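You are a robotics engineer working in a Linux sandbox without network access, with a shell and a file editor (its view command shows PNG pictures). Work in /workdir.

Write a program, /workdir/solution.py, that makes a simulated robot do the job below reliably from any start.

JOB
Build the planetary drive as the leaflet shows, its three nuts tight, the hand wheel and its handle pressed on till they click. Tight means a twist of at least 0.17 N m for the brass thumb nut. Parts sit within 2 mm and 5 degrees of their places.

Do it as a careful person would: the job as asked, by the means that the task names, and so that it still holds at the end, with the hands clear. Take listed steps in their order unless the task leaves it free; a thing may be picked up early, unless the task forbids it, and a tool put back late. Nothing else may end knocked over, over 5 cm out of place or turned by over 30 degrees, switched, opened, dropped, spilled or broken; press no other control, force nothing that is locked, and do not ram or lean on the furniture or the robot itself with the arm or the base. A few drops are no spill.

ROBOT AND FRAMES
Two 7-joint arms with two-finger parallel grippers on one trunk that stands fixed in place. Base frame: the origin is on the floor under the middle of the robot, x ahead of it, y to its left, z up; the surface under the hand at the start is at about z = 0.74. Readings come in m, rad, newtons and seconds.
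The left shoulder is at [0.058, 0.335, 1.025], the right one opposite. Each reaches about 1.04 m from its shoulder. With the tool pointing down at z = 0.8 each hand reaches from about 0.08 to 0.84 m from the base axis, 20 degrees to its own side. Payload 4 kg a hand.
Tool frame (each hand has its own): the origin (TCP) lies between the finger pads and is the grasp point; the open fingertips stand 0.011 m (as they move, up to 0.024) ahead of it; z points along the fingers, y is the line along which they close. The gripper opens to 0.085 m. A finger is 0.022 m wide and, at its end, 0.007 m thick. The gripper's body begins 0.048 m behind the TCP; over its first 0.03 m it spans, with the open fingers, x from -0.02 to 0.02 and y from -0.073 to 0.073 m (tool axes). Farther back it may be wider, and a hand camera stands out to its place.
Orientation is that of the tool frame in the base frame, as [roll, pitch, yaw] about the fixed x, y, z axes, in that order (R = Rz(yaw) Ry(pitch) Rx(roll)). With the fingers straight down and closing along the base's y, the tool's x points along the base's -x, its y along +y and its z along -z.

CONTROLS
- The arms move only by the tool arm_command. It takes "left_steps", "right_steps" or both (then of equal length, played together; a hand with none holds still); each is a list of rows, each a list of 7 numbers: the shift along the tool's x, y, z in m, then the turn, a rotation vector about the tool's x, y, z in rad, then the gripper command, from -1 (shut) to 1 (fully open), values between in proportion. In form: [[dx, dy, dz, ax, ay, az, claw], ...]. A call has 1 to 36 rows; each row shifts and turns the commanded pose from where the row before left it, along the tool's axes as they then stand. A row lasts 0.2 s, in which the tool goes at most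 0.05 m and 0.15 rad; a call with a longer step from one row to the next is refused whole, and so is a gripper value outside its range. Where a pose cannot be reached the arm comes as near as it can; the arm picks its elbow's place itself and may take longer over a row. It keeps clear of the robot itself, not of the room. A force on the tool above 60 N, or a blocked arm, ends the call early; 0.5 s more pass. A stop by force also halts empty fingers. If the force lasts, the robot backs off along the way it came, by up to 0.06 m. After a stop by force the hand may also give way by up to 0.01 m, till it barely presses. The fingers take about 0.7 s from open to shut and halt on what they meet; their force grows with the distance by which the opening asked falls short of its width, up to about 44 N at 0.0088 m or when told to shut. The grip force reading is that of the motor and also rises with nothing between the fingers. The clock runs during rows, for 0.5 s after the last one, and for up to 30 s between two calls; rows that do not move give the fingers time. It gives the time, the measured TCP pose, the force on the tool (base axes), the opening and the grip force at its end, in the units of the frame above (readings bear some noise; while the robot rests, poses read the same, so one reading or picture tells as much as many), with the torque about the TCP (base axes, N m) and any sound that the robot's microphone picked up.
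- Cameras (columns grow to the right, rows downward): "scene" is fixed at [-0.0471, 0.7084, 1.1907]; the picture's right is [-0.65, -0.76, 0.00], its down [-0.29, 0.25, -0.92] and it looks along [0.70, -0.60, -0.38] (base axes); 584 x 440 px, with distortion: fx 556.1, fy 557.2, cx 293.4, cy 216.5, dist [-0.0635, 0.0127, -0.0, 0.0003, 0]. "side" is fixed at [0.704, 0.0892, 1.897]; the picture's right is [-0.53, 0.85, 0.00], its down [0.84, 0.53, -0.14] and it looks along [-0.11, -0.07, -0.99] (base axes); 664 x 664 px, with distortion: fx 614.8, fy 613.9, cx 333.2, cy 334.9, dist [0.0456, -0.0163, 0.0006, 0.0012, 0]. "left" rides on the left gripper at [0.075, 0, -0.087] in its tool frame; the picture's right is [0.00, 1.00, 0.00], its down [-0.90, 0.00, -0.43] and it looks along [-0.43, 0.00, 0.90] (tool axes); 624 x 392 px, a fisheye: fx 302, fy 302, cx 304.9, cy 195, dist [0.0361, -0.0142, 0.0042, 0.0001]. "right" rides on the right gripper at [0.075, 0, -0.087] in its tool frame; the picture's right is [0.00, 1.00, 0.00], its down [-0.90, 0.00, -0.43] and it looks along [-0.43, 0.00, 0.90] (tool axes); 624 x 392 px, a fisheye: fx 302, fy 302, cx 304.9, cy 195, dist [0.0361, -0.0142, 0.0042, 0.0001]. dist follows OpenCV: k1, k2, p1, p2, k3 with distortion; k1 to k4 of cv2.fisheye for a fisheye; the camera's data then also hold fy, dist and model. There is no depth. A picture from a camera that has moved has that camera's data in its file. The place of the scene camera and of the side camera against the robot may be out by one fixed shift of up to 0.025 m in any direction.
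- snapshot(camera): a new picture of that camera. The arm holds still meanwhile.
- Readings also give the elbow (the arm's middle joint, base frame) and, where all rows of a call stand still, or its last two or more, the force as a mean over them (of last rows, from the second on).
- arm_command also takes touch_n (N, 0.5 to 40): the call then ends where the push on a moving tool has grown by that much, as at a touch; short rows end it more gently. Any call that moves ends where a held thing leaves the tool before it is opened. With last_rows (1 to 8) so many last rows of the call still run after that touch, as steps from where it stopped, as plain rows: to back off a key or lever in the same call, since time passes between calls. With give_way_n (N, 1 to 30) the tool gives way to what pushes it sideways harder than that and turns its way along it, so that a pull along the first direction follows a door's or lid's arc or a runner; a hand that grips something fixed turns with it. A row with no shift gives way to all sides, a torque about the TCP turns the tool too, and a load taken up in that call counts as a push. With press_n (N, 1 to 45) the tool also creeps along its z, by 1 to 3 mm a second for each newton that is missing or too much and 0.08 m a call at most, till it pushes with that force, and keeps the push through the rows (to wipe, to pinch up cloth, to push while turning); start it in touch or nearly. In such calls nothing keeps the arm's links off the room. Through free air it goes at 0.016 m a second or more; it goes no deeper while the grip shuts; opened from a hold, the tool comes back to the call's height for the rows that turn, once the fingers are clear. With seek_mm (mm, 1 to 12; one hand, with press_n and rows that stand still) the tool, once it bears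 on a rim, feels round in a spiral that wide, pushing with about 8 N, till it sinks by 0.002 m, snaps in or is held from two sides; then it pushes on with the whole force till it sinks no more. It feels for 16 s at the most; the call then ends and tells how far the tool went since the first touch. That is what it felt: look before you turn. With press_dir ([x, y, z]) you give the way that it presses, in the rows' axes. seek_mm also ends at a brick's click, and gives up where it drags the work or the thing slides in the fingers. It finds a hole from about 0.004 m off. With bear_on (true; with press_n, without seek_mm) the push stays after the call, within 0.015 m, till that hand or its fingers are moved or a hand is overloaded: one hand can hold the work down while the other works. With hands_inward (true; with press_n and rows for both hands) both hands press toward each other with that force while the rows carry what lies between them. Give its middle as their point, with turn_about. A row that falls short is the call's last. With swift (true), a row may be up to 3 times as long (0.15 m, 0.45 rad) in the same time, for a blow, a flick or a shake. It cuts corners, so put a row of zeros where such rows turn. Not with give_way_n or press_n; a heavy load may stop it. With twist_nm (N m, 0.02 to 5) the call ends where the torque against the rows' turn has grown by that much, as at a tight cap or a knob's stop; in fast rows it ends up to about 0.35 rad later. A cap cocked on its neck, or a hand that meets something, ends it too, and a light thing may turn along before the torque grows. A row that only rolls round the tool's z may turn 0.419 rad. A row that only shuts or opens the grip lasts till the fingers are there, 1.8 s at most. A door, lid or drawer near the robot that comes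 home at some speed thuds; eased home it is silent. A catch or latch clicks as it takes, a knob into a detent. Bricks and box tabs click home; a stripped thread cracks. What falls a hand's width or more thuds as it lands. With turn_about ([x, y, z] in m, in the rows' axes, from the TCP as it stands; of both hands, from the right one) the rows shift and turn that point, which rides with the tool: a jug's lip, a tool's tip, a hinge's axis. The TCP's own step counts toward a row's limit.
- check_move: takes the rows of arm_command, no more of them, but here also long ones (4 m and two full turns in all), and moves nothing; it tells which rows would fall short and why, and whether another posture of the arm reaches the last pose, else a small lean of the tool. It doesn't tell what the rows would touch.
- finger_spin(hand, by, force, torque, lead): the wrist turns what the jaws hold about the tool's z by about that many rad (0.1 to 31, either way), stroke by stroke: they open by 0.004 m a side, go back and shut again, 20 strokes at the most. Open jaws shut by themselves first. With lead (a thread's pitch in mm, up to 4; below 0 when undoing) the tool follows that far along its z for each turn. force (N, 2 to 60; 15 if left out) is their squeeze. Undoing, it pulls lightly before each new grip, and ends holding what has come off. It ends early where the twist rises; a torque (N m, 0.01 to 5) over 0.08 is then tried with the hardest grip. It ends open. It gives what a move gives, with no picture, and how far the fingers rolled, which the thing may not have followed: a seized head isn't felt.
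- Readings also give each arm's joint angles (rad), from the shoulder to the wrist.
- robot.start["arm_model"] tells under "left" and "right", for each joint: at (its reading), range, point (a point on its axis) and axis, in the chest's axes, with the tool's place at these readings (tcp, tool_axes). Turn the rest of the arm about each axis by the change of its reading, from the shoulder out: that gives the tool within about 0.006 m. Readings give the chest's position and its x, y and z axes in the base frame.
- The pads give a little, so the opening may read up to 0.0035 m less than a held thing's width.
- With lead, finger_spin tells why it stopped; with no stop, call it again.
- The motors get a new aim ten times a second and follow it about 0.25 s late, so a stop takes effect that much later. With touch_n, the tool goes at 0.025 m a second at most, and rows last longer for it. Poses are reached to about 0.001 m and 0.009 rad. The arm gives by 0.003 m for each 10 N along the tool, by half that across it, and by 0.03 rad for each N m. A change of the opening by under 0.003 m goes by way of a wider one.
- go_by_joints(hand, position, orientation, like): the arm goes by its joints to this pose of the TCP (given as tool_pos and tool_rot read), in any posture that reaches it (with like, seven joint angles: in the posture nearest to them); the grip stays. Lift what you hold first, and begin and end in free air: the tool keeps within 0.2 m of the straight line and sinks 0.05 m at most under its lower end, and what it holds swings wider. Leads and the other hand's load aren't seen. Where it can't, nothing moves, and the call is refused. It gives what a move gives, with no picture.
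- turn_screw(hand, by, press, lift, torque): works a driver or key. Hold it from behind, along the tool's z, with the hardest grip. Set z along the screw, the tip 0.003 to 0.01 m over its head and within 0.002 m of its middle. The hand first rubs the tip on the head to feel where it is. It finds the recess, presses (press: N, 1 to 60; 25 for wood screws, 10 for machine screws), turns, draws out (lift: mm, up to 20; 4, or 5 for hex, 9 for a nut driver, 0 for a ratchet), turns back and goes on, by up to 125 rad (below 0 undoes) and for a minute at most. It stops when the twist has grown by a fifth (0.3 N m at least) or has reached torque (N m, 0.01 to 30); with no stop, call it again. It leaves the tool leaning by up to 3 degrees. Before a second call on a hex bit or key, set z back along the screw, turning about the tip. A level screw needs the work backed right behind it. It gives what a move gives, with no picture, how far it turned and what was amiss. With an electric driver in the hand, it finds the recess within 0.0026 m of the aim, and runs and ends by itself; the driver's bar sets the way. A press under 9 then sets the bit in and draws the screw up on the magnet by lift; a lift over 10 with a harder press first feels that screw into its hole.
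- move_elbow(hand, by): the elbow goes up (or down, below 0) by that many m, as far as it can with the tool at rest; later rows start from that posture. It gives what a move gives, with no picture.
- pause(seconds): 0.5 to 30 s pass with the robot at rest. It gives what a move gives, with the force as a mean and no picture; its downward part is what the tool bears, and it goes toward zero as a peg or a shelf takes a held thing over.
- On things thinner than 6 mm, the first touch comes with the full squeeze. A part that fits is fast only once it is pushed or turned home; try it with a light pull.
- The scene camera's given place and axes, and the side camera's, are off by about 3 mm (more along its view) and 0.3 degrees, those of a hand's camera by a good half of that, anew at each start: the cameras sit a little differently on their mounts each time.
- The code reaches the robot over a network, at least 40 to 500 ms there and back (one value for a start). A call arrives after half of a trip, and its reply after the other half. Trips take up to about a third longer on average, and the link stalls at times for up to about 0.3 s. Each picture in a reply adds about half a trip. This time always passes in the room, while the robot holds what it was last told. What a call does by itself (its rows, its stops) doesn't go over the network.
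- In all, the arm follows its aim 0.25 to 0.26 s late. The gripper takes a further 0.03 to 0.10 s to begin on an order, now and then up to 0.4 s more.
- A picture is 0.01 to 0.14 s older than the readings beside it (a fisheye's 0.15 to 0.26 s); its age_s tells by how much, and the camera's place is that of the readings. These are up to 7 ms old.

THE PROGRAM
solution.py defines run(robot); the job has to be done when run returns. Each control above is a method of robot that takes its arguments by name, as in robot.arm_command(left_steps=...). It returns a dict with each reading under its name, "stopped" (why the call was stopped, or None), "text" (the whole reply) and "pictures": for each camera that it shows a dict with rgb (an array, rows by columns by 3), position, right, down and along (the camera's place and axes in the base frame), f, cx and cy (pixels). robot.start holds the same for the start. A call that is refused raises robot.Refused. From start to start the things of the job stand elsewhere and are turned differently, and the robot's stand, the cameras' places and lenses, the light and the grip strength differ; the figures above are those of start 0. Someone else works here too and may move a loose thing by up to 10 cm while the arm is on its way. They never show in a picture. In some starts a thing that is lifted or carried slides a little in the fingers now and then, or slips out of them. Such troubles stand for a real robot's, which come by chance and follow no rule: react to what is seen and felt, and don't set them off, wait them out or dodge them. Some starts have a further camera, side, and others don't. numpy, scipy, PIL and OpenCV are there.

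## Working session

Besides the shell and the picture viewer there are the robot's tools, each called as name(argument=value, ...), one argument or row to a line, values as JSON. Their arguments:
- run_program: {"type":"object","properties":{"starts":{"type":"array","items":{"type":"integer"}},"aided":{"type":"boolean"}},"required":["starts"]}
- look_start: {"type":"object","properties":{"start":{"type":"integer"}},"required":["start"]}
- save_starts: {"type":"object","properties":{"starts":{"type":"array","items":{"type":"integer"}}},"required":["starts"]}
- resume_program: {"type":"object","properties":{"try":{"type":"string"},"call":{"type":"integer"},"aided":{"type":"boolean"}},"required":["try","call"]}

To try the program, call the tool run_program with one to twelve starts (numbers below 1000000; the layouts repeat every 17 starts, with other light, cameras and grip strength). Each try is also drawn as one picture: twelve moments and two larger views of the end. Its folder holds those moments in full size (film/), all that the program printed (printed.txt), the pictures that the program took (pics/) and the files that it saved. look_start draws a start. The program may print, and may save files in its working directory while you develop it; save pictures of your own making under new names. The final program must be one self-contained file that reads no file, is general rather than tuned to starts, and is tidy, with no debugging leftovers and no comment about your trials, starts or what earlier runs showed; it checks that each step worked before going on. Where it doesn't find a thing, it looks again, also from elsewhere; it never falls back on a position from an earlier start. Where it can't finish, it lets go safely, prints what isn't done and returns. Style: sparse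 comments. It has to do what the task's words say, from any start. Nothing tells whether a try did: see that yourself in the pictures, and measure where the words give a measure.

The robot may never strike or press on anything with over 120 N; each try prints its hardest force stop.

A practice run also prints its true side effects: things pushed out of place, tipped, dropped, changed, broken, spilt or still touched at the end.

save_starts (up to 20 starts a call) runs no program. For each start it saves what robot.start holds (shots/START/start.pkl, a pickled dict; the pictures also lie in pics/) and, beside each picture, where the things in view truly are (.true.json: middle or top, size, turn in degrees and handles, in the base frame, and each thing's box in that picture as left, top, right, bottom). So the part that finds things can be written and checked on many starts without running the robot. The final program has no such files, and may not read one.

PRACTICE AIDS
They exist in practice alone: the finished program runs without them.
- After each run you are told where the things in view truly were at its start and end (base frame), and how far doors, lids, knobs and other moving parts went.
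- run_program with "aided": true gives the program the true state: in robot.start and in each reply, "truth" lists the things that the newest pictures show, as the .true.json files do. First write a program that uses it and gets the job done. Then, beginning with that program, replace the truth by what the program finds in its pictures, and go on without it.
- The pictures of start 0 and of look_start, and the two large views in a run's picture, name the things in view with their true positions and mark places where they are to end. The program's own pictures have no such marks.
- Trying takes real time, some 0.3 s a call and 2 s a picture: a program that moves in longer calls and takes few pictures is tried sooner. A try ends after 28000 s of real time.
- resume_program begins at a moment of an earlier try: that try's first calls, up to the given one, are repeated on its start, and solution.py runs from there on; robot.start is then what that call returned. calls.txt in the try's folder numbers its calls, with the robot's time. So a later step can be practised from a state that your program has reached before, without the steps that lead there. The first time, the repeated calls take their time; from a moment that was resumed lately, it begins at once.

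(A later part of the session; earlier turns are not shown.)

```bash
cd /workdir; cat src/j_job.py
```

```text
# ---------------------------------------------------------------- the job

NUT_SEAT, THREAD, THREAD_LENGTH, FIRST_TURN = 87.4, 1.0, 6.2, 0.9
CARRIER_YAW, WHEEL_YAW = np.pi / 3, -np.pi / 2
FASTENED = ('nut', 'wheel', 'handle')
# A part that lands on a rim is tried again this far to the side.
ASIDE = (0 * UP, 0 * UP, *polar(1.3, np.pi / 3 * np.array([0, 2, 4, 1, 3, 5])))


class Step:
    """`seat` gives the part's place. It first touches `rise` above that, and the hand lets go `short` above it."""

    def __init__(self, kind, seat, rise, put, finish=None, short=0.0):
        self.kind, self.seat, self.rise, self.put, self.finish, self.short = kind, seat, rise, put, finish, short


class Job(Handler):
    def seat(self, height, radius=0.0, angle=0.0, yaw=0.0):
        return self.base.pose @ upright(*polar(radius, angle)[:2], height, yaw)

    def inward(self, T):
        return (self.base.place - T[:3, 3]) * [1, 1, 0] / PIN_CIRCLE

    def carrier(self):
        return [p for p in self.built if 'carrier' in p.kind][-1]

    def planets(self):
        return [p for p in self.built[self.built.index(self.carrier()):] if p.kind == 'planet']

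    def carrier_turn(self):
        """How far the uppermost carrier is turned from where the leaflet has it."""
        return wrap(yaw_of(inverse(self.base.pose) @ self.carrier().pose) - CARRIER_YAW, THIRD)

    def steps(self):
        def planet(height, spoke):
            a = CARRIER_YAW + self.carrier_turn() + spoke
            return self.seat(height, PIN_CIRCLE - 0.6, a, -2 * a - TOOTH / 2)

        def sun(height):
            nominal = CARRIER_YAW + 4 * self.carrier_turn()
            planets = [inverse(self.base.pose) @ p.pose for p in self.planets()]
            wanted = np.array([2 * np.arctan2(T[1, 3], T[0, 3]) - yaw_of(T) + TOOTH / 2 for T in planets])
            return self.seat(height, yaw=nominal + np.angle(np.exp(12j * (wanted - nominal)).sum()) / 12)

        def stage(height):
            return [Step('ring', lambda: self.seat(height), 94.5 - height, self.slide_on),
                    *(Step('planet', lambda a=a: planet(height, a), 16.5, self.mesh) for a in SPOKES)]

        return [
            Step('bearing', lambda: self.seat(9), 7.5, self.slide_on),
            Step('pulley carrier', lambda: self.seat(10.5, yaw=CARRIER_YAW), 5.5, self.slide_on),
            *stage(30.2),
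            Step('sun carrier', lambda: sun(30.2), 13.5, self.mesh),
            *stage(55.2),
            Step('sun', lambda: sun(55.2), 13.5, self.mesh, self.set_train),
            Step('bridge', lambda: self.seat(80.4), 25, self.slide_on),
            Step('bearing', lambda: self.seat(82.9), 22.5, self.slide_on, self.push_home, short=8.5),
            *(Step('nut', lambda a=a: self.seat(NUT_SEAT, STUD_CIRCLE, a), 9, self.start_thread, self.screw_down,
                   short=THREAD_LENGTH) for a in SPOKES),
            Step('wheel', lambda: self.seat(96.3, yaw=WHEEL_YAW), 8.5, self.press_on),
            Step('handle', lambda: self.built[-1].pose @ upright(WHEEL_PIN, 0, 12), 15, self.press_on)]

    def target(self, step):
        kind, seat = step.kind, step.seat()
        return Target(GRIPS[kind][1], alike(kind, shifted(seat, step.short * UP)), step.rise - step.short,
                      self.obstacles(*self.loose), FIRST_TURN * (kind == 'nut'), self.inward(seat) * (kind == 'planet'))

    def fit(self, step):
        self.stand_all_up()
        target = self.target(step)
        arm = self.fetch(step.kind, target)
        goal = target.best(arm, shifted(inverse(arm.hold), 1.5 * UP), arm.aim)[1]
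        if goal is None:
            raise Trouble(f'the {step.kind} cannot be brought to its place in this grip')
        for aside in ASIDE:
            self.bring(arm, shifted(goal, aside), target.rise)
            if step.put(arm, shifted(goal, aside)):
                break
            log('  ASIDE after', np.round(aside, 1))
        else:
            raise Trouble(f'the {step.kind} does not go into its place')
        part = self.release(arm, goal if step.kind == 'nut' else shifted(goal, -step.short * UP))
        self.loose.remove(part)
        self.built.append(part)
        if not self.inspect(arm) and step.kind not in FASTENED:
            self.built.pop()
            raise Trouble(f'the {part.kind} is not seated')

    def bring(self, arm, goal, rise):
        """Brings the held part just over where it first touches, `rise` above the goal."""
        part = arm.held
        self.travel(arm, shifted(goal, (rise + 10) * UP) @ inverse(arm.hold))
        self.check_hold(arm)
        T = shifted(goal, (rise + 3) * UP) @ inverse(arm.hold)
        if not arm.move(T, speed=100):
            raise Trouble(f'the {part.kind} met something on the way down')
        holes = polar(STUD_CIRCLE, np.array(SPOKES)) if part.kind in ('ring', 'bridge') else [[0, 0, 0]]
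        arm.settle(T, 0.5, points=apply(arm.hold, holes))
        log(f'  over seat: yaw {arm.yaw_and_lean(T)[0]:.2f} lean {np.degrees(leaning(T) / 15):.0f}', where(arm, goal))

    @staticmethod
    def above(arm, goal):
        return (arm.tool @ arm.hold)[2, 3] - goal[2, 3]

    def lower(self, arm, goal, force, beyond=4.0):
        arm.move(shifted(arm.aim, -UP * (self.above(arm, goal) + beyond)), touch_n=force)
        log('  lowered', where(arm, goal))
        if arm.has_lost():
            raise Trouble(f'the {arm.held.kind} has slipped out')

    def slide_on(self, arm, goal):
        self.lower(arm, goal, 10, 0.0 if arm.held.kind == 'bearing' and self.built else 4.0)
        return self.above(arm, goal) < 1.7

    def mesh(self, arm, goal):
        """Lowers a gear lightly, as the carriers tip easily. Where its teeth land on others, it is turned a little."""
        for turn in (0, 0.13, -0.13, 0.26):
            if turn:
                by = 0.7 * self.inward(goal) + UP * (self.above(arm, goal) + 2)
                T = shifted(goal @ upright(0, 0, 0, turn), by) @ inverse(arm.hold)
                arm.move(T, speed=100)
                arm.settle(T, 0.6, 2)
            self.lower(arm, goal, 4, 0.0)
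            if self.above(arm, goal) > 11.5 or 6 <= self.above(arm, goal) < 8.5:
                self.lower(arm, goal, 4, 0.0)
            if self.above(arm, goal) < 6:
                return True
        raise Trouble(f'the {arm.held.kind} does not mesh')

    def press_on(self, arm, goal):
        """Presses till the part clicks, but no further where it has landed on the rim."""
        for force in (12, 16, 20):
            self.lower(arm, goal, force, 10)
            if arm.heard('click', 'snap'):
                return True
            if self.above(arm, goal) > 5:
                break
        return False

    def start_thread(self, arm, goal):
        """Gives the nut a first turn and pulls lightly to feel whether the thread has taken."""
        self.lower(arm, goal, 5)
        arm.move(shifted(arm.aim, -1.5 * UP))
        arm.turn(inverse(arm.hold), FIRST_TURN, THREAD)
        log('  turned', where(arm, goal))
        arm.move(shifted(arm.aim, 14 * UP), touch_n=6)
        log('  pulled', where(arm, goal))
        return self.above(arm, goal) < 2

    def inspect(self, arm):
        """Draws back from the last part built and tells whether it is seen in its place."""
        part = self.built[-1]
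        self.lift(arm, max(TABLE + 135, part.place[2] + part.shape.height + 25) - (arm.aim[2, 3] - 24))
        arm.move(opening=85, rest=4)
        views = [arm.look()]
        seated = self.seated(part, views)
        if seated or part.kind == 'planet':
            self.follow_train(views)
        return seated

    def seated(self, part, views):
        if part.kind == 'wheel':
            part.pose = face_pin(views, part.pose)[0]
        elif PERIOD[part.kind] == TOOTH:
            part.pose = upright(*part.place, yaw_of(locate(part.kind, views, part.pose, 1.5, self.around(part))[0]))
        spread = 1, 1, 1, 0, 0, 0.1 * bool(PERIOD[part.kind])
        pose, score = fit_pose(part.shape, views, part.pose, spread, others=self.around(part))
        log(f'  built {part.kind} {np.round(pose[:3, 3] - part.place, 2)} yaw {np.degrees(yaw_of(inverse(part.pose) @ pose)):.1f} score {score:.2f}')
        if part.kind == 'wheel':
            part.pose = part.pose @ upright(0, 0, 0, yaw_of(inverse(part.pose) @ pose))
        return score > 0.35 and np.linalg.norm(pose[:3, 3] - part.place) < 2.5

    def around(self, *without):
        return [(p.shape, p.pose) for p in [self.base] + self.built if p not in without]

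    def follow_train(self, views):
        """The carrier turns freely; this finds how it and its planets stand now."""
        if len(self.built) < 2 or any(p.kind == 'bridge' for p in self.built):
            return
        carrier, planets = self.carrier(), self.planets()
        best = 0.0, 0.0
        for turn in (0, -0.1, 0.1, -0.2, 0.2):
            swing = self.base.pose @ upright(0, 0, 0, turn) @ inverse(self.base.pose)
            others = self.around(carrier, *planets) + [(p.shape, swing @ p.pose) for p in planets]
            pose, score = fit_pose(carrier.shape, views, swing @ carrier.pose, (1, 1, 0, 0, 0, 0.1), others=others)
            best = max(best, (score - 0.1 * abs(turn), yaw_of(inverse(carrier.pose) @ pose)))
        if best[0] > 0.25:
            self.turn_train(best[1])
        log(f'  carrier by {np.degrees(best[1]):.1f} to {np.degrees(self.carrier_turn()):.1f} score {best[0]:.2f}')
        if len(planets) == 3:
            found = [locate('planet', views, p.pose, 2.5, self.around(p)) for p in planets]
            arms = np.array([T[:2, 3] @ [1, 1j] for T, _ in found]), np.array([p.place[:2] @ [1, 1j] for p in planets])
            log('  planets', np.round([s for _, s in found], 2))
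            if min(score for _, score in found) > 0.3:
                self.turn_train(np.angle(np.vdot(arms[1] - arms[1].mean(), arms[0])))
                for planet, (T, _) in zip(planets, found):
                    planet.pose = upright(*planet.place, yaw_of(T))
            log(f'  carrier to {np.degrees(self.carrier_turn()):.1f}')

    def turn_train(self, angle):
        swing = self.base.pose @ upright(0, 0, 0, angle) @ inverse(self.base.pose)
        for part in self.built[self.built.index(self.carrier()):]:
            if part.kind != 'ring':
                part.pose = swing @ part.pose @ upright(0, 0, 0, angle * {'planet': -3, 'sun': 3}.get(part.kind, 0))

    def stroke(self, part, place, level):
        """The arm, the grasp, and the first and last yaw of the widest clockwise sweep in which it can hold the part."""
        points, best = self.obstacles(part), (0,)
        for arm, penalty in self.arm_costs():
            yaws = arm.bearing(place) + arm.sign * np.arange(0.2, 5.15, 0.1)[::-arm.sign]
            for pitch in np.radians([0, 9, -9, 14, -14]):
                grasp, count = grasp_at((level - 7 * abs(pitch)) * UP, 0, pitch, part.width), 0
                for i, yaw in enumerate(yaws):
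                    T = upright(*place, yaw) @ grasp
                    count = count + 1 if arm.reaches(T) and clearance(T, part.width + SPARE, points) > 2 else 0
                    if count > best[0] + penalty:
                        best = count, arm, grasp, yaws[i - count + 1], yaw
                if best[0] == len(yaws):
                    break
        if best[0] < 5:
            raise Trouble(f'no room to turn the {part.kind}')
        return best[1:]

    def reach_down(self, arm, T, opening):
        self.travel(arm, shifted(T, 22 * UP), opening)
        arm.settle(shifted(T, 22 * UP), 1.0, 2)
        return arm.move(shifted(arm.aim, -UP * (arm.tool[2, 3] - T[2, 3])), touch_n=5)

    def set_train(self):
        """Turns the sun gear till the planets stand between the studs, as on the leaflet."""
        sun = self.built[-1]
        for _ in range(3):
            if abs(self.carrier_turn()) < 0.035:
                return
            arm, grasp, first, last = self.stroke(sun, sun.place, 28)
            angle = np.clip(4 * self.carrier_turn() + 0.05 * np.sign(self.carrier_turn()), last - first, first - last)
            yaw = np.clip(arm.yaw_and_lean(arm.aim)[0], last + max(angle, 0), first + min(angle, 0))
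            self.reach_down(arm, upright(*sun.place, yaw) @ grasp, sun.width + SPARE)
            arm.grip(sun.width - 5)
            before = arm.yaw_and_lean(arm.tool)[0]
            arm.turn(grasp, angle, twist_nm=0.15)
            self.turn_train((arm.yaw_and_lean(arm.tool)[0] - before) / 4)
            arm.grip(sun.width + SPARE)
            self.inspect(arm)
        if abs(self.carrier_turn()) > 0.06:
            raise Trouble('the planets do not come to stand between the studs')

    def push_home(self):
        """The ribs keep the fingers from taking the bearing all the way, so their tips push it."""
        poses = [self.seat(0, yaw=yaw) @ grasp_at((self.built[-1].place[2] - TABLE + 7.8) * UP, 0, pitch, 14)
                 for pitch in (0, 0.1, -0.1) for yaw in np.pi / 6 + np.arange(6) * np.pi / 3]
        _, (arm, T) = cheapest([(penalty + leaning(T) + turning(arm, arm.aim, T), (arm, T))
                                for arm, penalty in self.arm_costs() for T in poses if arm.reaches(T)], lambda *_: 0)
        self.reach_down(arm, shifted(T, 3 * UP), 14)
        arm.move(shifted(arm.aim, -UP * (arm.tool[2, 3] - T[2, 3] + 6)), touch_n=12)
        high = arm.tool[2, 3] - T[2, 3]
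        log('  pushed', np.round(arm.tool[:3, 3] - T[:3, 3], 1), arm.force)
        self.lift(arm, 35)
        if high > 2:
            raise Trouble('the bearing does not go down')

    def screw_down(self):
        nut, floor = self.built[-1], TABLE + NUT_SEAT
        arm, grasp, first, last = self.stroke(nut, [*nut.place[:2], floor], 9.0)
        log('  strokes', arm.side, round(leaning(grasp) / 15, 2), first, last)

        def poise(yaw):
            if abs(arm.yaw_and_lean(arm.aim)[0] - yaw) > 0.02:
                arm.turn(grasp, arm.yaw_and_lean(arm.aim)[0] - yaw)
            arm.settle(upright(*nut.place[:2], max(nut.place[2] - 1, floor), yaw) @ grasp, 1.0, 4, height=1.2)

        def tighten(torque):
            poise((first + last) / 2 + 0.2)
            arm.read(self.robot.finger_spin(hand=arm.side, by=0.8, lead=THREAD, force=60, torque=torque))
            arm.aim, arm.asked = arm.tool, nut.width + SPARE
            return arm.stopped_by('twist')

        self.reach_down(arm, upright(*nut.place, first) @ grasp, nut.width + SPARE)
        pinch = 4.5
        for _ in range(int(50 / (first - last)) + 3):
            poise(first)
            arm.grip(nut.width - pinch)
            if arm.opening < nut.width - 2.5:
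                raise Trouble('the nut is not between the fingers')
            pinch = np.clip(pinch * 19 / max(arm.squeeze, 1), 4.5, 12)
            free = arm.turn(grasp, first - last, THREAD * (nut.place[2] > floor + 1.5), twist_nm=0.1)
            nut.pose = shifted(nut.pose, UP * THREAD * (arm.yaw_and_lean(arm.tool)[0] - first) / (2 * np.pi))
            log(f'  stroke at {nut.place[2] - floor:.2f} tool {(arm.tool @ inverse(grasp))[2, 3] - floor:.1f} w {arm.opening:.1f} F {arm.force} G {arm.squeeze}')
            arm.grip(nut.width + SPARE)
            left = nut.place[2] - floor
            if (not free or left < -0.5) and tighten(0.18):
                break
        else:
            raise Trouble('the nut does not get tight')
        log(f'  tight at {left:.2f}')
        if left > 2.5:
            raise Trouble('the nut jams above its seat')
        # For a margin; a weak grip slips before it gets there.
        tighten(0.25)
        nut.pose = upright(*nut.place[:2], floor)
        self.inspect(arm)

    def adopt(self, step, views):
        """Takes a part that is missing as built where it has fallen into its place."""
        part = Part(step.kind, step.seat())
        if not self.seated(part, views) or colour_match(part.kind, views, part.pose) < 0.4:
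            return False
        self.built.append(part)
        self.follow_train(views)
        return True

    def recover(self, step, tries):
        """Looks over the places where something went wrong. `step` is the one still to be fitted, if any."""
        place = apply(self.active.tool, [0, 0, 24])
        self.mishaps = [p for p in self.mishaps[-2:] if apart(p, place) > 50] + [place]
        self.free_hand()
        while self.mishaps:
            centre = self.mishaps.pop()
            views = self.circle(centre, 170)
            if apart(centre, self.base.place) < 120:
                self.follow_train(views)
                if step and step.kind == 'handle':
                    self.seated(self.built[-1], views)
                if step and step.kind in self.missing() and step.kind not in FASTENED and self.adopt(step, views):
                    step = None
            self.look_round(views, centre)
        if self.missing():
            self.comb((0, 70, -70)[tries % 3])

    def attempt(self, step):
        count = len(self.built)
        for tries in range(8):
            try:
                if tries:
                    self.recover(step if len(self.built) == count else None, tries)
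                elif self.missing() and not self.built:
                    self.comb(70)
                if len(self.built) == count:
                    self.fit(step)
                return step.finish and step.finish()
            except Exception as trouble:
                log('TROUBLE', trouble if isinstance(trouble, Trouble) else _tb.format_exc())
                print(f'{step.kind}: {trouble}')
        raise Trouble(f'the {step.kind} could not be fitted')

    def withdraw(self):
        """Lets go of whatever is held, at worst on what lies right below, and takes the hand clear."""
        arm = self.active
        for last in (False, False, False, True) * bool(arm):
            try:
                if last and arm.held:
                    arm.move(shifted(arm.aim, UP * (TABLE - arm.aim[2, 3])), touch_n=3)
                    self.release(arm, arm.tool @ arm.hold)
                self.free_hand()
                return self.park(arm)
            except Exception as trouble:
                print(f'withdrawing: {trouble}')


def run(robot):
    job = Job(robot)
    steps = job.steps()
    try:
        job.survey()
        while steps:
            job.attempt(steps[0])
            steps.pop(0)
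        print('The drive is built.')
    except Exception as trouble:
        log(_tb.format_exc())
        print(f'Stopped: {trouble}. Not done: {", ".join(step.kind for step in steps)}.')
    job.withdraw()
```

```bash
cd /workdir; cat src/i_hand.py
```

```text
# ---------------------------------------------------------------- taking, carrying and setting down

class Handler(Bench):
    def arm_costs(self):
        return [(arm, 0 if arm is self.active else 1.5) for arm in self.arms]

    def plan_direct(self, part, target):
        """(cost, (arm, grasp)) for taking the part to the target in one grip."""
        return best_grasp(self.arm_costs(), part, SLIGHT, self.obstacles(part),
                          lambda arm, H: target.best(arm, H, part.pose @ H)[0])

    def free_spots(self, part):
        points = self.obstacles(part)
        spots = np.mgrid[self.base.place[0] - 300:self.base.place[0] - 60:20, -240:330:20].reshape(2, -1).T
        room = cKDTree(points[::3, :2]).query(spots)[0] - part.shape.radius
        cost = np.linalg.norm(spots - self.base.place[:2] + [150, 0], axis=1) + 8 * np.maximum(55 - room, 0)
        spots = spots[np.argsort(cost)][room[np.argsort(cost)] > 20][:40:4]
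        across = np.array([not part.standing, 0.0, 0.0])
        return [Target(part.width, alike('nut', upright(*spot, TABLE))[::2], 20, points, across=across) for spot in spots]

    def plan_relay(self, part):
        """(cost, (arm, grasp)) for moving the part to a spot that is handier."""
        spots = self.free_spots(part)
        return best_grasp(self.arm_costs(), part, STEEP, self.obstacles(part),
                          lambda arm, H: self.best_spot(arm, H, part.pose @ H, spots)[0])

    @staticmethod
    def best_spot(arm, grasp, start, spots):
        for rank, spot in enumerate(spots):
            cost, goal = spot.best(arm, grasp, start)
            if goal is not None:
                return cost + 0.3 * rank, goal
        return np.inf, None

    def fetch(self, kind, target):
        """Takes a part of this kind in a grip that serves for the target. Gives the arm that holds it."""
        for _ in range(6):
            parts = [p for p in self.loose if p.kind == kind]
            if not parts:
                raise Trouble(f'no {kind} in sight')
            plans = [(*self.plan_direct(p, target), p) for p in parts]
            cost, choice, part = min(plans, key=lambda plan: plan[0])
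            log('direct', [float(round(p[0], 1)) for p in plans])
            if cost > 9:
                plans = [(*self.plan_relay(p), p) for p in parts]
                relay = min(plans, key=lambda plan: plan[0])
                log('relay', [float(round(p[0], 1)) for p in plans])
                if relay[0] + 6 < cost:
                    if self.pick(relay[2], *relay[1]):
                        self.set_down(relay[1][0])
                    continue
            if choice is None:
                self.stand_up(part)
            elif self.pick(part, *choice):
                return choice[0]
        raise Trouble(f'the {kind} stays out of reach')

    def pick(self, part, arm, grasp):
        """False where a close look shows the part turned so far that the grip has to be planned anew."""
        T, before = part.pose @ grasp, part.pose
        log('pick', part.kind, arm.side, np.round(part.place), 'yaw', round(arm.yaw_and_lean(T)[0], 2), 'lean', round(np.degrees(leaning(T) / 15)))
        self.travel(arm, self.clear_above(arm, shifted(T, max(30, part.shape.height - 5) * UP), 12), opening=85)
        if not self.sight(part, [arm.look()]):
            raise Trouble(f'the {part.kind} is not where it was')
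        turn = yaw_of(inverse(before) @ part.pose)
        if PERIOD[part.kind] > TOOTH and abs(turn) > 0.1:
            return False
        T = part.pose @ upright(0, 0, 0, -turn * (PERIOD[part.kind] == TOOTH)) @ grasp
        depth = TABLE + part.shape.height - hand_corners(T, part.width)[:, 2].min()
        self.seize(part, arm, T, UP * np.clip(depth + 4, 12, 22))
        return True

    def seize(self, part, arm, T, lead):
        """Comes down to T shifted by `lead`, goes on to T, grips the part and lifts it."""
        start, way = shifted(T, lead), lead / np.linalg.norm(lead)
        arm.move(arm.leaned(shifted(start, (arm.aim[2, 3] - start[2, 3]) * UP)), opening=part.width + SPARE, rest=1)
        arm.move(start)
        arm.settle(start, 1.2, 2)
        arm.move(shifted(arm.aim, way * (way @ (T - arm.tool)[:3, 3])), touch_n=5)
        if way @ (arm.tool - T)[:3, 3] > 2.5 and arm.reply['stopped']:
            raise Trouble(f'the fingers met something over the {part.kind}')
        arm.grip(0)
        log(f'  gripped {arm.opening:.1f} err {np.round(arm.tool[:3, 3] - T[:3, 3], 1)} F {arm.force} G {arm.squeeze}')
        if not -4 - 2 * (not part.standing) < arm.opening - part.width < 2:
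            raise Trouble(f'the {part.kind} is not between the fingers')
        hold = inverse(arm.tool) @ part.pose
        pad = apply(inverse(arm.tool) @ T, [0, 0, fingertip(part.width)])
        square = rot(np.cross(hold[:3, 2], hold[:3, 2] * [1, 0, 1]))
        arm.held, arm.hold = part, frame(pad * [1, 0, 1], square) @ shifted(hold, -pad)
        self.lift(arm, 25)

    def stand_up(self, part):
        """Turns a fallen part upright, or as near to it as one grip allows, onto a free spot."""
        arms, points = self.arm_costs(), self.obstacles(part)
        choice = best_rescue(arms, part, righting(part), points) or best_rescue(arms, part, pinches(part), points)
        if choice is None:
            raise Trouble(f'no way to grip the {part.kind}')
        arm, T, part.width, lead = choice
        log('stand up', part.kind, arm.side, np.round(part.place), f'tilt {np.degrees(tilt_of(part.pose)):.0f} wound {arm.wound(T):.1f} lean {np.degrees(leaning(T) / 15):.0f} width', part.width)
        self.travel(arm, self.clear_above(arm, shifted(T, lead + 10 * UP), 8), part.width + SPARE)
        self.seize(part, arm, T, lead)
        self.set_down(arm)

    def stand_all_up(self):
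        for _ in range(6):
            fallen = [p for p in self.loose if not p.standing]
            if not fallen:
                return
            self.stand_up(fallen[0])
        raise Trouble(f'the {fallen[0].kind} does not stay upright')

    def free_hand(self):
        """Leaves the working hand empty and clear of the work."""
        arm = self.active
        if arm.has_lost():
            self.loose.remove(arm.held)
            arm.held = None
        elif not arm.held and arm.asked < arm.opening - 1:
            arm.grip(min(arm.opening + 8, 85))
        arm.untangle()
        if arm.tool[2, 3] < TABLE + 150:
            self.lift(arm, 35)
        if arm.held:
            self.set_down(arm)

    def lift(self, arm, by):
        if not arm.move(arm.leaned(shifted(arm.aim, by * UP)), speed=120):
            raise arm.was_stopped()
        arm.trim()

    def check_hold(self, arm):
        """Measures how the part lies in the fingers."""
        part, view = arm.held, arm.look()
        if arm.has_lost():
            raise Trouble(f'the {part.kind} has slipped out')
        if part.kind == 'wheel':
            arm.hold = inverse(arm.tool) @ face_pin([view], arm.tool @ arm.hold)[0]
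        T = arm.tool @ arm.hold
        turns = np.arange(-5, 6) * min(0.05, 1.5 / part.shape.radius) * bool(PERIOD[part.kind])
        axes = np.array([arm.tool[:3, 1], np.cross(arm.tool[:3, 1], T[:3, 2])])
        found = search(part.shape, [view], T, 4, np.unique(turns), axes=axes)[0]
        spin = 0.05 * bool(PERIOD[part.kind])
        fixed = fit_in_hand(part.shape, view, arm.hold, [1, 0.5, 0, 0, 0, spin])
        moved = fit_in_hand(part.shape, view, inverse(arm.tool) @ found, [1, 0.5, 0, 0, 0, spin])
        free = fit_in_hand(part.shape, view, max(fixed, moved, key=lambda f: f[1])[0], [1, 0.5, 1, 0.002, 0.03, spin])
        log('  hold', *(f'{name} {np.round(hold[:3, 3] - arm.hold[:3, 3], 1)} {np.round(np.degrees(rotvec(hold[:3, :3] @ arm.hold[:3, :3].T)), 1)} {score:.2f};' for name, (hold, score) in (('fixed', fixed), ('moved', moved), ('free', free))))
        fixed = moved if moved[1] > fixed[1] + 0.03 else fixed
        hold, score = free if part.kind in ('ring', 'bridge') or free[1] > fixed[1] + 0.08 else fixed
        if score > 0.3:
            arm.hold = hold

    def release(self, arm, pose):
        part = arm.held
        arm.grip(part.width + 6)
        part.pose, part.width, arm.held = pose, GRIPS[part.kind][1], None
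        return part

    def set_down(self, arm):
        part, needed, standing = arm.held, upright_pitch(arm.hold), arm.held.standing
        spots = self.free_spots(part)
        for limit in np.radians([58, 50, 42, 34, 20]):
            grasp = resting(part, arm.hold, np.clip(needed, -limit, limit))
            goal = self.best_spot(arm, grasp, arm.aim, spots)[1]
            if goal is not None and arm.can_follow(goal @ grasp):
                break
        else:
            raise Trouble(f'no room to set down the {part.kind}')
        T = goal @ grasp
        log('set down at', np.round(goal[:3, 3]), f'needed {np.degrees(needed):.0f} limit {np.degrees(limit):.0f} wound {arm.wound(T):.1f}')
        self.travel(arm, shifted(T, 12 * UP))
        arm.move(shifted(arm.aim, -UP * (arm.tool[2, 3] - T[2, 3] + 0.5)), touch_n=3)
        pose = arm.tool @ arm.hold
        log('  down', np.round(arm.tool[:3, 3] - T[:3, 3], 1), arm.reply['stopped'], arm.reply[arm.side + '_joint angles'])
        self.release(arm, upright(*pose[:2, 3], TABLE, yaw_of(pose)) if standing else shifted(pose, UP))
        self.lift(arm, apply(pose, part.shape.skin)[:, 2].max() - TABLE + 15)
        if not standing:
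            self.look_round(self.circle(part.middle, 170), part.middle, 90)
```

```bash
cd /workdir; cat src/g_plan.py src/h_bench.py
```

```text
# ---------------------------------------------------------------- planning

ROUND = tuple(np.arange(24) * np.pi / 12)
# Where the fingertips go on each part: (point, yaws of the tool there) pairs, and the width that they meet.
GRIPS = {
    'bearing': ([((0, 0, 3.5), ROUND)], 26),
    'pulley carrier': ([((0, 0, 22), ROUND)], 10),
    'ring': ([(polar(STUD_CIRCLE, a) + 12 * UP, (a - np.pi / 2, a + np.pi / 2)) for a in SPOKES], 18),
    'planet': ([((0, 0, 11.3), ROUND)], 16),
    'sun carrier': ([((0, 0, 28), ROUND)], 10),
    'sun': ([((0, 0, 27), ROUND)], 10),
    'bridge': ([(polar(29, a) + 8 * UP, (a, a + np.pi)) for a in SPOKES], 10),
    'nut': ([((0, 0, 7.5), ROUND)], 24),
    'wheel': ([((0, 0, 3), ROUND)], 54),
    'handle': ([((0, 0, 12), ROUND)], 19),
}
# Where a fallen part can be taken across: (point, axis that the fingers close square to, width).
WAISTS = {
    'bearing': [(3.9 * UP, UP, 26)],
    'pulley carrier': [(7 * UP, UP, 39), (27 * UP, UP, 10)],
    'ring': [(polar(STUD_CIRCLE, a) + 17 * UP, UP, 18) for a in SPOKES],
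    'planet': [(5.2 * UP, UP, 33), (14.5 * UP, UP, 16)],
    'sun carrier': [(5.2 * UP, UP, 33), (33 * UP, UP, 10)],
    'sun': [(5.2 * UP, UP, 33), (19 * UP, UP, 20), (33 * UP, UP, 10)],
    'bridge': [(polar(33, a) + 5 * UP, polar(1, a), 14) for a in SPOKES],
    'nut': [(10 * UP, UP, 24)],
    'wheel': [(6 * UP, UP, 54)],
    'handle': [(16 * UP, UP, 19)],
}
SPARE = 9.0
SLIGHT = np.radians([0, 3, 6, 9, 12])
STEEP = np.radians([0, 6, 12, 18, 24, 30, 36, 42, 48])


class Part:
    def __init__(self, kind, pose):
        self.kind, self.pose, self.shape = kind, pose, SHAPES[kind]
        self.width = GRIPS[kind][1] if kind in GRIPS else None

    @property
    def place(self):
        return self.pose[:3, 3]

    @property
    def middle(self):
        return apply(self.pose, self.shape.middle)

    @property
    def standing(self):
        return tilt_of(self.pose) < 0.01 and abs(self.place[2] - TABLE) < 0.1


def grasp_at(point, yaw, pitch, width):
    """The tool's frame with its fingertips at a point. A leaning pad keeps its lower corner at that level."""
    corner = np.sign(pitch) * min(11, 2 / (abs(np.sin(pitch)) + 1e-6))
    T = tool_frame(point + UP * corner * np.sin(pitch), yaw, pitch)
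    return T @ frame([corner - 11 * np.sign(pitch), 0, -fingertip(width)])


def grasps(kind, leans):
    places, width = GRIPS[kind]
    return [grasp_at(point, yaw, pitch, width) for point, yaws in places for yaw in yaws for pitch in {*leans, *-leans}]


def waist_grips(part):
    """(cost, tool pose, width) for each way of taking a fallen part with the fingers closing level."""
    for point, axis, width in WAISTS[part.kind]:
        point, axis = apply(part.pose, point), part.pose[:3, :3] @ axis
        for yaw in ROUND if abs(axis[2]) > 0.98 else np.arctan2(axis[1], axis[0]) + np.array([0, np.pi]):
            for pitch in np.radians(np.arange(-60, 49, 6)):
                for across, deep in ((0, 6), (0, 3.5), (4, 3.5), (7, 3), (8, 2)):
                    T = tool_frame(point, yaw, pitch) @ frame([-across * np.sign(pitch), 0, deep - fingertip(width)])
                    if hand_corners(T, width)[:, 2].min() > TABLE + 1:
                        yield 0.1 * across - 0.1 * deep + 3 * pitch ** 2, T, width


def pinches(part):
    """(cost, tool pose, width) for pinching a fallen part anywhere that two sides of it face the pads."""
    skin = apply(part.pose, part.shape.skin)
    for yaw, pitch in product(ROUND, np.radians(np.arange(-60, 49, 9))):
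        T = tool_frame(part.middle, yaw, pitch)
        x, y, z = apply(inverse(T), skin).T
        for across, deep in product(np.linspace(x.min(), x.max(), 7), np.linspace(z.min() + 4.5, 6, 6)):
            within, between, beyond = ((np.abs(x - across) < 11 + more) & (z < deep + more) for more in (-2, 0, 2))
            if within.sum() < 20 or not 6 < np.ptp(y[between]) < 65:
                continue
            low, high = y[within].min(), y[within].max()
            left, right = (np.c_[x, z][within & (np.abs(y - side) < 0.6)] for side in (low, high))
            skew = cKDTree(left).query(right)[0].min() / (high - low + 0.1)
            taper, contact = (np.ptp(y[beyond]) - high + low) / 4, min(len(left), len(right))
            width = np.ptp(y[between])
            pose = T @ frame([across, y[between].min() + width / 2, deep - fingertip(width)])
            if skew + taper / 2 < 0.9 and hand_corners(pose, width)[:, 2].min() > TABLE + 1:
                yield 30 * skew + 15 * taper + 15 / contact ** 0.5 + 0.3 * (abs(across) - deep), pose, width


def upright_pitch(hold):
    """The tool's pitch at which a part held so is upright."""
    return np.arctan2(-hold[0, 2], -hold[2, 2])


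def resting(part, hold, pitch):
    """The tool's frame when, at this pitch, it has lowered the part onto the origin as far as the fingers let it."""
    T = tool_frame([0, 0, 0], 0, pitch)
    low = min(apply(T @ hold, part.shape.skin)[:, 2].min(), hand_corners(T, part.width)[:, 2].min() - 1)
    return shifted(T, -np.r_[apply(T @ hold, part.shape.middle)[:2], low])


def alike(kind, T):
    """The poses in which a part sits the same as at T."""
    period = PERIOD[kind] or np.pi / 12
    return [T @ upright(0, 0, 0, turn) for turn in np.arange(0, 2 * np.pi - 0.01, period)]


def crowding(T, opening, points):
    """Cost of the hand's nearness to the points and the table."""
    corners = hand_corners(T, opening)
    if corners[apply(inverse(T), corners)[:, 2] < -5, 2].min() < TABLE + 10:
        return np.inf
    gap = clearance(T, opening, points)
    if gap < 1:
        return np.inf
    if gap < 15:
        gap = clearance(T, opening, points - 5 * UP)
    return 0.25 * max(7 - gap, 0) ** 2 + 0.03 * max(15 - gap, 0)


def turning(arm, A, B):
    return 0.4 * abs(arm.yaw_and_lean(A)[0] - arm.yaw_and_lean(B)[0])


def leaning(T):
    return 15 * np.arccos(np.clip(-T[2, 2], -1, 1))


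def cheapest(options, extra):
    """The (cost, option) with the least cost once extra(option), which is dear to work out, is added."""
    best = np.inf, None
    for cost, option in sorted(options, key=lambda o: o[0]):
        if cost >= best[0]:
            break
        cost += extra(option, best[0] - cost)
        if cost < best[0]:
            best = cost, option
    return best


class Target:
    """Equally good poses for a part, each to be reached from `rise` above and with room to turn it by `turn`.

    A part tips more easily about the fingers' closing line than across it, so that line had best run along `across`."""

    def __init__(self, width, goals, rise, points, turn=0.0, across=np.zeros(3)):
        self.across = across
        self.opening, self.goals, self.rise, self.known = width + 6, goals, rise, {}
        self.turned = upright(0, 0, 0, -turn)
        self.points = points[np.linalg.norm(points[:, :2] - goals[0][:2, 3], axis=1) < 300]

    def crowding(self, T):
        key = tuple(np.rint(T[:3] * [50, 50, 50, 1]).ravel())
            self.known[key] = crowding(T, self.opening, self.points)

    def best(self, arm, grasp, start):
        """(cost, goal) for a hand that comes from `start` and has the part in this grasp."""
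        options = [(turning(arm, start, goal @ grasp) + 3 * (self.across @ goal[:3, :3] @ grasp[:3, 0]) ** 2, goal)
                   for goal in self.goals
                   if arm.stretch(shifted(goal @ grasp, self.rise * UP)) <= REACH + 2
                   and arm.reaches(goal @ grasp) and arm.reaches(goal @ self.turned @ grasp)]
        return cheapest(options, lambda goal, _: self.crowding(goal @ grasp))


def best_grasp(arms, part, leans, points, onward):
    """The (cost, (arm, grasp)) for taking a part; onward(arm, grasp) is the cost of what follows."""
    own = part.shape.hull[::2]
    points = points[np.linalg.norm(points[:, :2] - part.place[:2], axis=1) < 330]
    options = [(leaning(H) + turning(arm, arm.aim, part.pose @ H) + penalty, (arm, H))
               for H in grasps(part.kind, leans) for arm, penalty in arms if arm.reaches(part.pose @ H)]

    def extra(option, budget):
        arm, H = option
        cost = onward(arm, H)
        if cost >= budget or clearance(H, part.width + SPARE, own) < 0.3:
            return np.inf
        return cost + crowding(part.pose @ H, part.width + SPARE, points)

    return cheapest(options, extra)


def righting(part):
    """The waist grips, each dearer the further from upright it leaves the part."""
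    for cost, T, width in waist_grips(part):
        hold = inverse(T) @ part.pose
        needed = upright_pitch(hold)
        pitch = np.clip(needed, -1.0, 0.73)
        yield cost + 3 * pitch ** 2 + 20 * abs(needed - pitch) + 30 * hold[1, 2] ** 2, T, width


def best_rescue(arms, part, grips, points):
    """The best (arm, tool pose, width, shift to come from) of these grips on a fallen part, or None."""
    points = points[np.linalg.norm(points[:, :2] - part.place[:2], axis=1) < 400]
    close = np.vstack([points[np.linalg.norm(points - part.middle, axis=1) < part.shape.radius + 45],
                       apply(part.pose, part.shape.skin)])
    options = [(cost + penalty + dearer, (arm, T, width, 26 * way))
               for cost, T, width in grips if clearance(T, width + SPARE, close) > 0.7
               for arm, penalty in arms if arm.reaches(T) for way, dearer in ((UP, 0), (-T[:3, 2], 0.5))]
    everything = np.vstack([points, close])

    def extra(option, budget):
        arm, T, width, lead = option
        cost = turning(arm, arm.aim, T) + crowding(T, width + SPARE, points)
        way = (0 * lead, lead / 4, lead / 2, lead, lead + 15 * UP)
        if cost >= budget or any(clearance(shifted(T, by), width + SPARE, everything) < 0.7 for by in way):
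            return np.inf
        return cost if arm.can_follow(arm.leaned(shifted(T, lead + 80 * UP)), T) else np.inf

    return cheapest(options, extra)[1]


class Relief:
    """Heights of the points' surroundings, widened by a margin."""
    CELL, CORNER = 4.0, np.array([-200.0, -1000.0])

    def __init__(self, points, margin):
        self.heights = np.full((400, 500), TABLE, np.float32)
        np.maximum.at(self.heights, self.cells(points), points[:, 2])
        size = 2 * int(margin / self.CELL) + 1
        self.heights = cv2.dilate(self.heights, cv2.getStructuringElement(cv2.MORPH_ELLIPSE, (size, size)))

    def cells(self, points):
        return tuple(np.clip(np.rint((points[:, :2] - self.CORNER) / self.CELL).astype(int), 0, [399, 499]).T)

    def depth(self, points):
        """How far the points would have to rise to be above it."""
        return (self.heights[self.cells(points)] - points[:, 2]).max()


def hand_points(opening):
    points = []
    for low, high in hand_boxes(opening):
        lines = [np.linspace(a, b, int((b - a) / 12) + 2) for a, b in zip(low, high)]
        grid = np.stack(np.meshgrid(*lines), -1).reshape(-1, 3)
        points.append(grid[((grid == low) | (grid == high)).any(1)])
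    return np.vstack(points)


def route(arm, goal, points):
    """Poses from the arm's aim to over `goal` that keep the hand and its load clear. A load is carried low."""
    relief = Relief(points, 20)
    body = np.vstack([hand_points(w) for w in {round(arm.opening), round(arm.opening if arm.held else arm.asked)}])
    if arm.held:
        body = np.vstack([body, apply(arm.hold, arm.held.shape.skin[::len(arm.held.shape.skin) // 400 + 1])])

    def lifted(T, z):
        return arm.leaned(frame([*T[:2, 3], z], T[:3, :3]))

    def profile(corners):
        poses = corners[:1] + [T for A, B in zip(corners, corners[1:]) for T in arm.between(A, B, 10, 0.045)]
        z = np.array([T[2, 3] for T in poses])
        if arm.held:
            z[1:-1] = z.min()
        slope = 12 * np.abs(np.subtract.outer(*[np.arange(len(z))] * 2))
        for _ in range(3):
            z = z + [max(relief.depth(apply(lifted(T, h), body)) + 15, 0) for T, h in zip(poses, z)]
            z = (grey_closing(z, 11, mode='nearest') - slope).max(1)
        cost = len(z) + 0.5 * np.sum(z > TABLE + 190) + np.abs(np.diff(z)).sum() / 15
        return cost, [lifted(T, h) for T, h in zip(poses, z)]

    ways = [[arm.aim, goal]]
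    x = min(arm.aim[0, 3], goal[0, 3], 740)
    if max(arm.aim[0, 3], goal[0, 3]) > 780:
        ways.append([arm.aim] + [shifted(T, [x - T[0, 3], 0, 0]) for T in ways[0] if T[0, 3] > x] + [goal])
    return min(map(profile, ways), key=lambda way: way[0])[1]


# ---------------------------------------------------------------- the bench and what lies on it

STOCK = {'ring': 2, 'bridge': 1, 'sun carrier': 1, 'planet': 6, 'sun': 1, 'handle': 1, 'nut': 3, 'wheel': 1,
         'pulley carrier': 1, 'bearing': 2}
FARTHEST = 1005.0


class Bench:
    """Both arms and what they have seen."""

    def __init__(self, robot):
        self.robot = robot
        self.arms = [Arm(robot, 'left'), Arm(robot, 'right')]
        self.active = None
        self.base = self.leaflet = self.border = None
        self.loose, self.built, self.mishaps = [], [], []
        self.clutter = np.zeros((0, 3))

    def obstacles(self, *without):
        parts = [p for p in [self.base] + self.built + self.loose if p and p not in without]
        sheet = [] if self.leaflet is None else [apply(self.leaflet, Sheet().hull)]
        return np.vstack([apply(p.pose, p.shape.hull) for p in parts] + sheet + [self.clutter])

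    def missing(self):
        known = [p.kind for p in self.loose + self.built]
        return [kind for kind, count in STOCK.items() for _ in range(count - known.count(kind))]

    def neighbours(self, part):
        return [(p.shape, p.pose) for p in [self.base] + self.built + self.loose
                if p is not part and apart(p.place, part.place) < p.shape.radius + part.shape.radius + 60]

    def travel(self, arm, T, opening=None, rest=1):
        if self.active is not arm:
            for other in self.arms:
                if other is not arm:
                    self.park(other)
            self.active = arm
        self.go(arm, T, opening, rest)

    def go(self, arm, T, opening=None, rest=1):
        T = arm.leaned(T)
        if opening is not None:
            arm.asked = opening
        for last in (False, False, True):
            arm.untangle()
            path, speed = route(arm, T, self.obstacles(arm.held)), 150 if arm.held else 240
            rows = arm.rows(path, speed)
            if path[-1][2, 3] > T[2, 3] + 0.01:
                rows += [arm.row()] + arm.rows([T], speed, path[-1])
            if not arm.send(rows + [arm.row()] * rest):
                raise arm.was_stopped()
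            arm.trim()
            if np.linalg.norm(arm.tool[:3, 3] - T[:3, 3]) < 6 and (last or arm.held or not arm.tangled):
                return
        raise Trouble(f'the {arm.side} hand fell short')

    def park(self, arm):
        place = np.array([430, 560 * arm.sign, 1000])
        if np.linalg.norm(arm.aim[:3, 3] - place) > 20:
            self.go(arm, arm.facing(place, np.clip(arm.wound(arm.aim), 0.5, 4.0)), rest=0)

    def clear_above(self, arm, T, gap):
        """The lowest pose over T that leaves the open hand this gap."""
        points = self.obstacles()
        for up in range(0, 300, 10):
            above = arm.leaned(shifted(T, up * UP))
            if clearance(above, 85, points) > gap and hand_corners(above, 85)[:, 2].min() > TABLE + gap:
                return above
        raise Trouble('no room for the hand')

    def look_from(self, arm, place, wound=0.1, pitch=0.0):
        self.travel(arm, self.clear_above(arm, arm.facing(place, wound, pitch), 25), opening=85)
        return arm.look()

    def circle(self, place, height, arm=None):
        """Pictures of a place from four sides."""
        arm = arm or min(self.arms, key=lambda a: max(apart(place, a.shoulder), 660) - 40 * (a is self.active))
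        over = np.array([*place[:2], TABLE + height])
        over -= polar(np.clip(apart(over, arm.shoulder) - 690, 0, 0.4 * height), arm.bearing(over))
        wounds = (0.1, 1.6, 3.1, 4.6)
        return [self.look_from(arm, over, wound) for wound in (wounds if arm.wound(arm.aim) < 2.5 else wounds[::-1])]

    def sweep(self, arm, shift=0.0):
        """Pictures of the table on this arm's side."""
        x, y = self.base.place[:2]
        y += 250 * arm.sign + shift
        return [self.look_from(arm, [x + ahead, y, TABLE + up - abs(shift)], pitch=pitch)
                for ahead, up, pitch in ((-250, 220, 0.0), (-90, 225, 0.1), (50, 240, 0.4), (180, 240, 0.35))]

    def survey(self):
        views = [[arm.view(self.robot.start)] if arm.side in self.robot.start['pictures'] else [] for arm in self.arms]
        for place in ([450, 130, 1020], [480, 0, 960], [520, 200, 980], [500, -150, 980]):
            views[0].append(self.look_from(self.arms[0], np.array(place, float), pitch=0.2))
            found = Chart(sum(views, []), (350, -400), (900, 450)).find('base', 1, least=0.22)
            if found:
                break
        else:
            raise Trouble('the base was not found')
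        self.base = Part('base', upright(*found[0][:3, 3], wrap(yaw_of(found[0]), THIRD)))
        for arm, group in zip(self.arms, views):
            group += self.sweep(arm) + self.circle(self.base.place, 150, arm)
        self.base.pose, mounts, score = calibrate([g[-8:] for g in views], self.base.pose)
        log('base', np.round(self.base.place, 2), yaw_of(self.base.pose), score)
        if score < 0.3:
            raise Trouble('the base does not look as it should')
        for arm, group, mount in zip(self.arms, views, mounts):
            arm.mount = mount
            log(np.round(mount[:3, 3] - MOUNT[:3, 3], 2), np.round(1000 * rotvec(mount[:3, :3] @ MOUNT[:3, :3].T), 1))
            for view in group:
                view.mount = mount
        views = sum(views, [])
        self.leaflet = find_leaflet(views, self.base.pose)
        self.take_stock(views)

    def chart(self, views, centre=None, radius=None):
        """The table, or what lies within `radius` of `centre`, with the places of all known things closed."""
        low, high = self.base.place[:2] + [-385, -620], self.base.place[:2] + [400, 550]
        if centre is not None:
            low, high = centre[:2] - radius, centre[:2] + radius
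        chart = Chart(views, low, high)
        chart.close(self.obstacles(), 7)
        chart.open &= chart.points[..., 0] < FARTHEST
        return chart

    def take_stock(self, views):
        chart = self.chart(views)
        self.border = chart.border()
        for kind, count in STOCK.items():
            self.loose += [Part(kind, T) for T in chart.find(kind, count, self.border)]
        if self.border is not None:
            foreign = chart.open & (chart.points[..., 1] < self.border - 25) & (chart.blend('clutter') > 0.5)
            self.clutter = chart.points[foreign][::2] + 35 * UP

    def sight(self, part, views, any_turn=False):
        """Brings a standing part's pose up to date. False where it is not there."""
        views = clearest(views, part.place + polar(part.shape.radius, np.arange(6)))
        pose, score = locate(part.kind, views, part.pose, 9, self.neighbours(part), any_turn or PERIOD[part.kind] == TOOTH)
        match = colour_match(part.kind, views, pose)
        log(f'  seen {part.kind} {np.round(pose[:3, 3] - part.place, 1)} score {score:.2f} colour {match:.2f}')
        if score * match > 0.3:
            part.pose = pose
        return score * match > 0.3

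    def trace(self, kind, views, centre, radius):
        """Looks for a missing part that may lie any way up, and takes a closer look at what it finds."""
        known = [(p.kind, p.pose) for p in [self.base] + self.built + self.loose]
        pose, score = find_stray(kind, views, known, centre, radius)
        if score > 0.1:
            part = Part(kind, pose)
            close = self.circle(part.middle, part.middle[2] - TABLE + 65 + part.shape.radius)
            pose, score = find_stray(kind, close, known, part.middle, part.shape.radius + 35)
            if score < 0.3:
                pose, score = part.pose, fit_freely(kind, views + close, part.pose, self.neighbours(part))[1]
            views = views + close
        log(f'  traced {kind} score {score:.2f}', pose is not None and f'at {np.round(pose[:3, 3], 1)} tilt {np.degrees(tilt_of(pose)):.0f}')
        if score < 0.3:
            return False
        part = Part(kind, pose)
        if tilt_of(pose) < 0.12 and abs(pose[2, 3] - TABLE) < 3:
            part.pose = upright(*pose[:2, 3], TABLE, yaw_of(pose))
            self.sight(part, views, any_turn=True)
        self.loose.append(part)
        return True

    def look_round(self, views, centre, radius=140):
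        """Checks the loose parts round `centre` and looks there for those that are missing."""
        for part in [p for p in self.loose if apart(p.place, centre) < radius + p.shape.radius]:
            if not (part.standing and self.sight(part, views)):
                self.loose.remove(part)
        for kind in self.missing():
            if not self.trace(kind, views, centre, radius):
                chart = self.chart(views, centre, radius + 40)
                self.loose += [Part(kind, T) for T in chart.find(kind, 1, self.border, 0.45)]

    def comb(self, shift):
        """Looks all over the table for the missing parts."""
        arms = sorted(self.arms, key=lambda arm: arm is not self.active)
        chart = self.chart([view for arm in arms for view in self.sweep(arm, shift)])
        for kind in self.missing():
            places = [T[:3, 3] for T in chart.find(kind, 1, self.border)] + list(chart.peaks(kind))
            for place in [p for p in places if self.border is None or p[1] > self.border - 120][:3]:
                if kind in self.missing():
                    self.look_round(self.circle(place, 170), place, 70)
```

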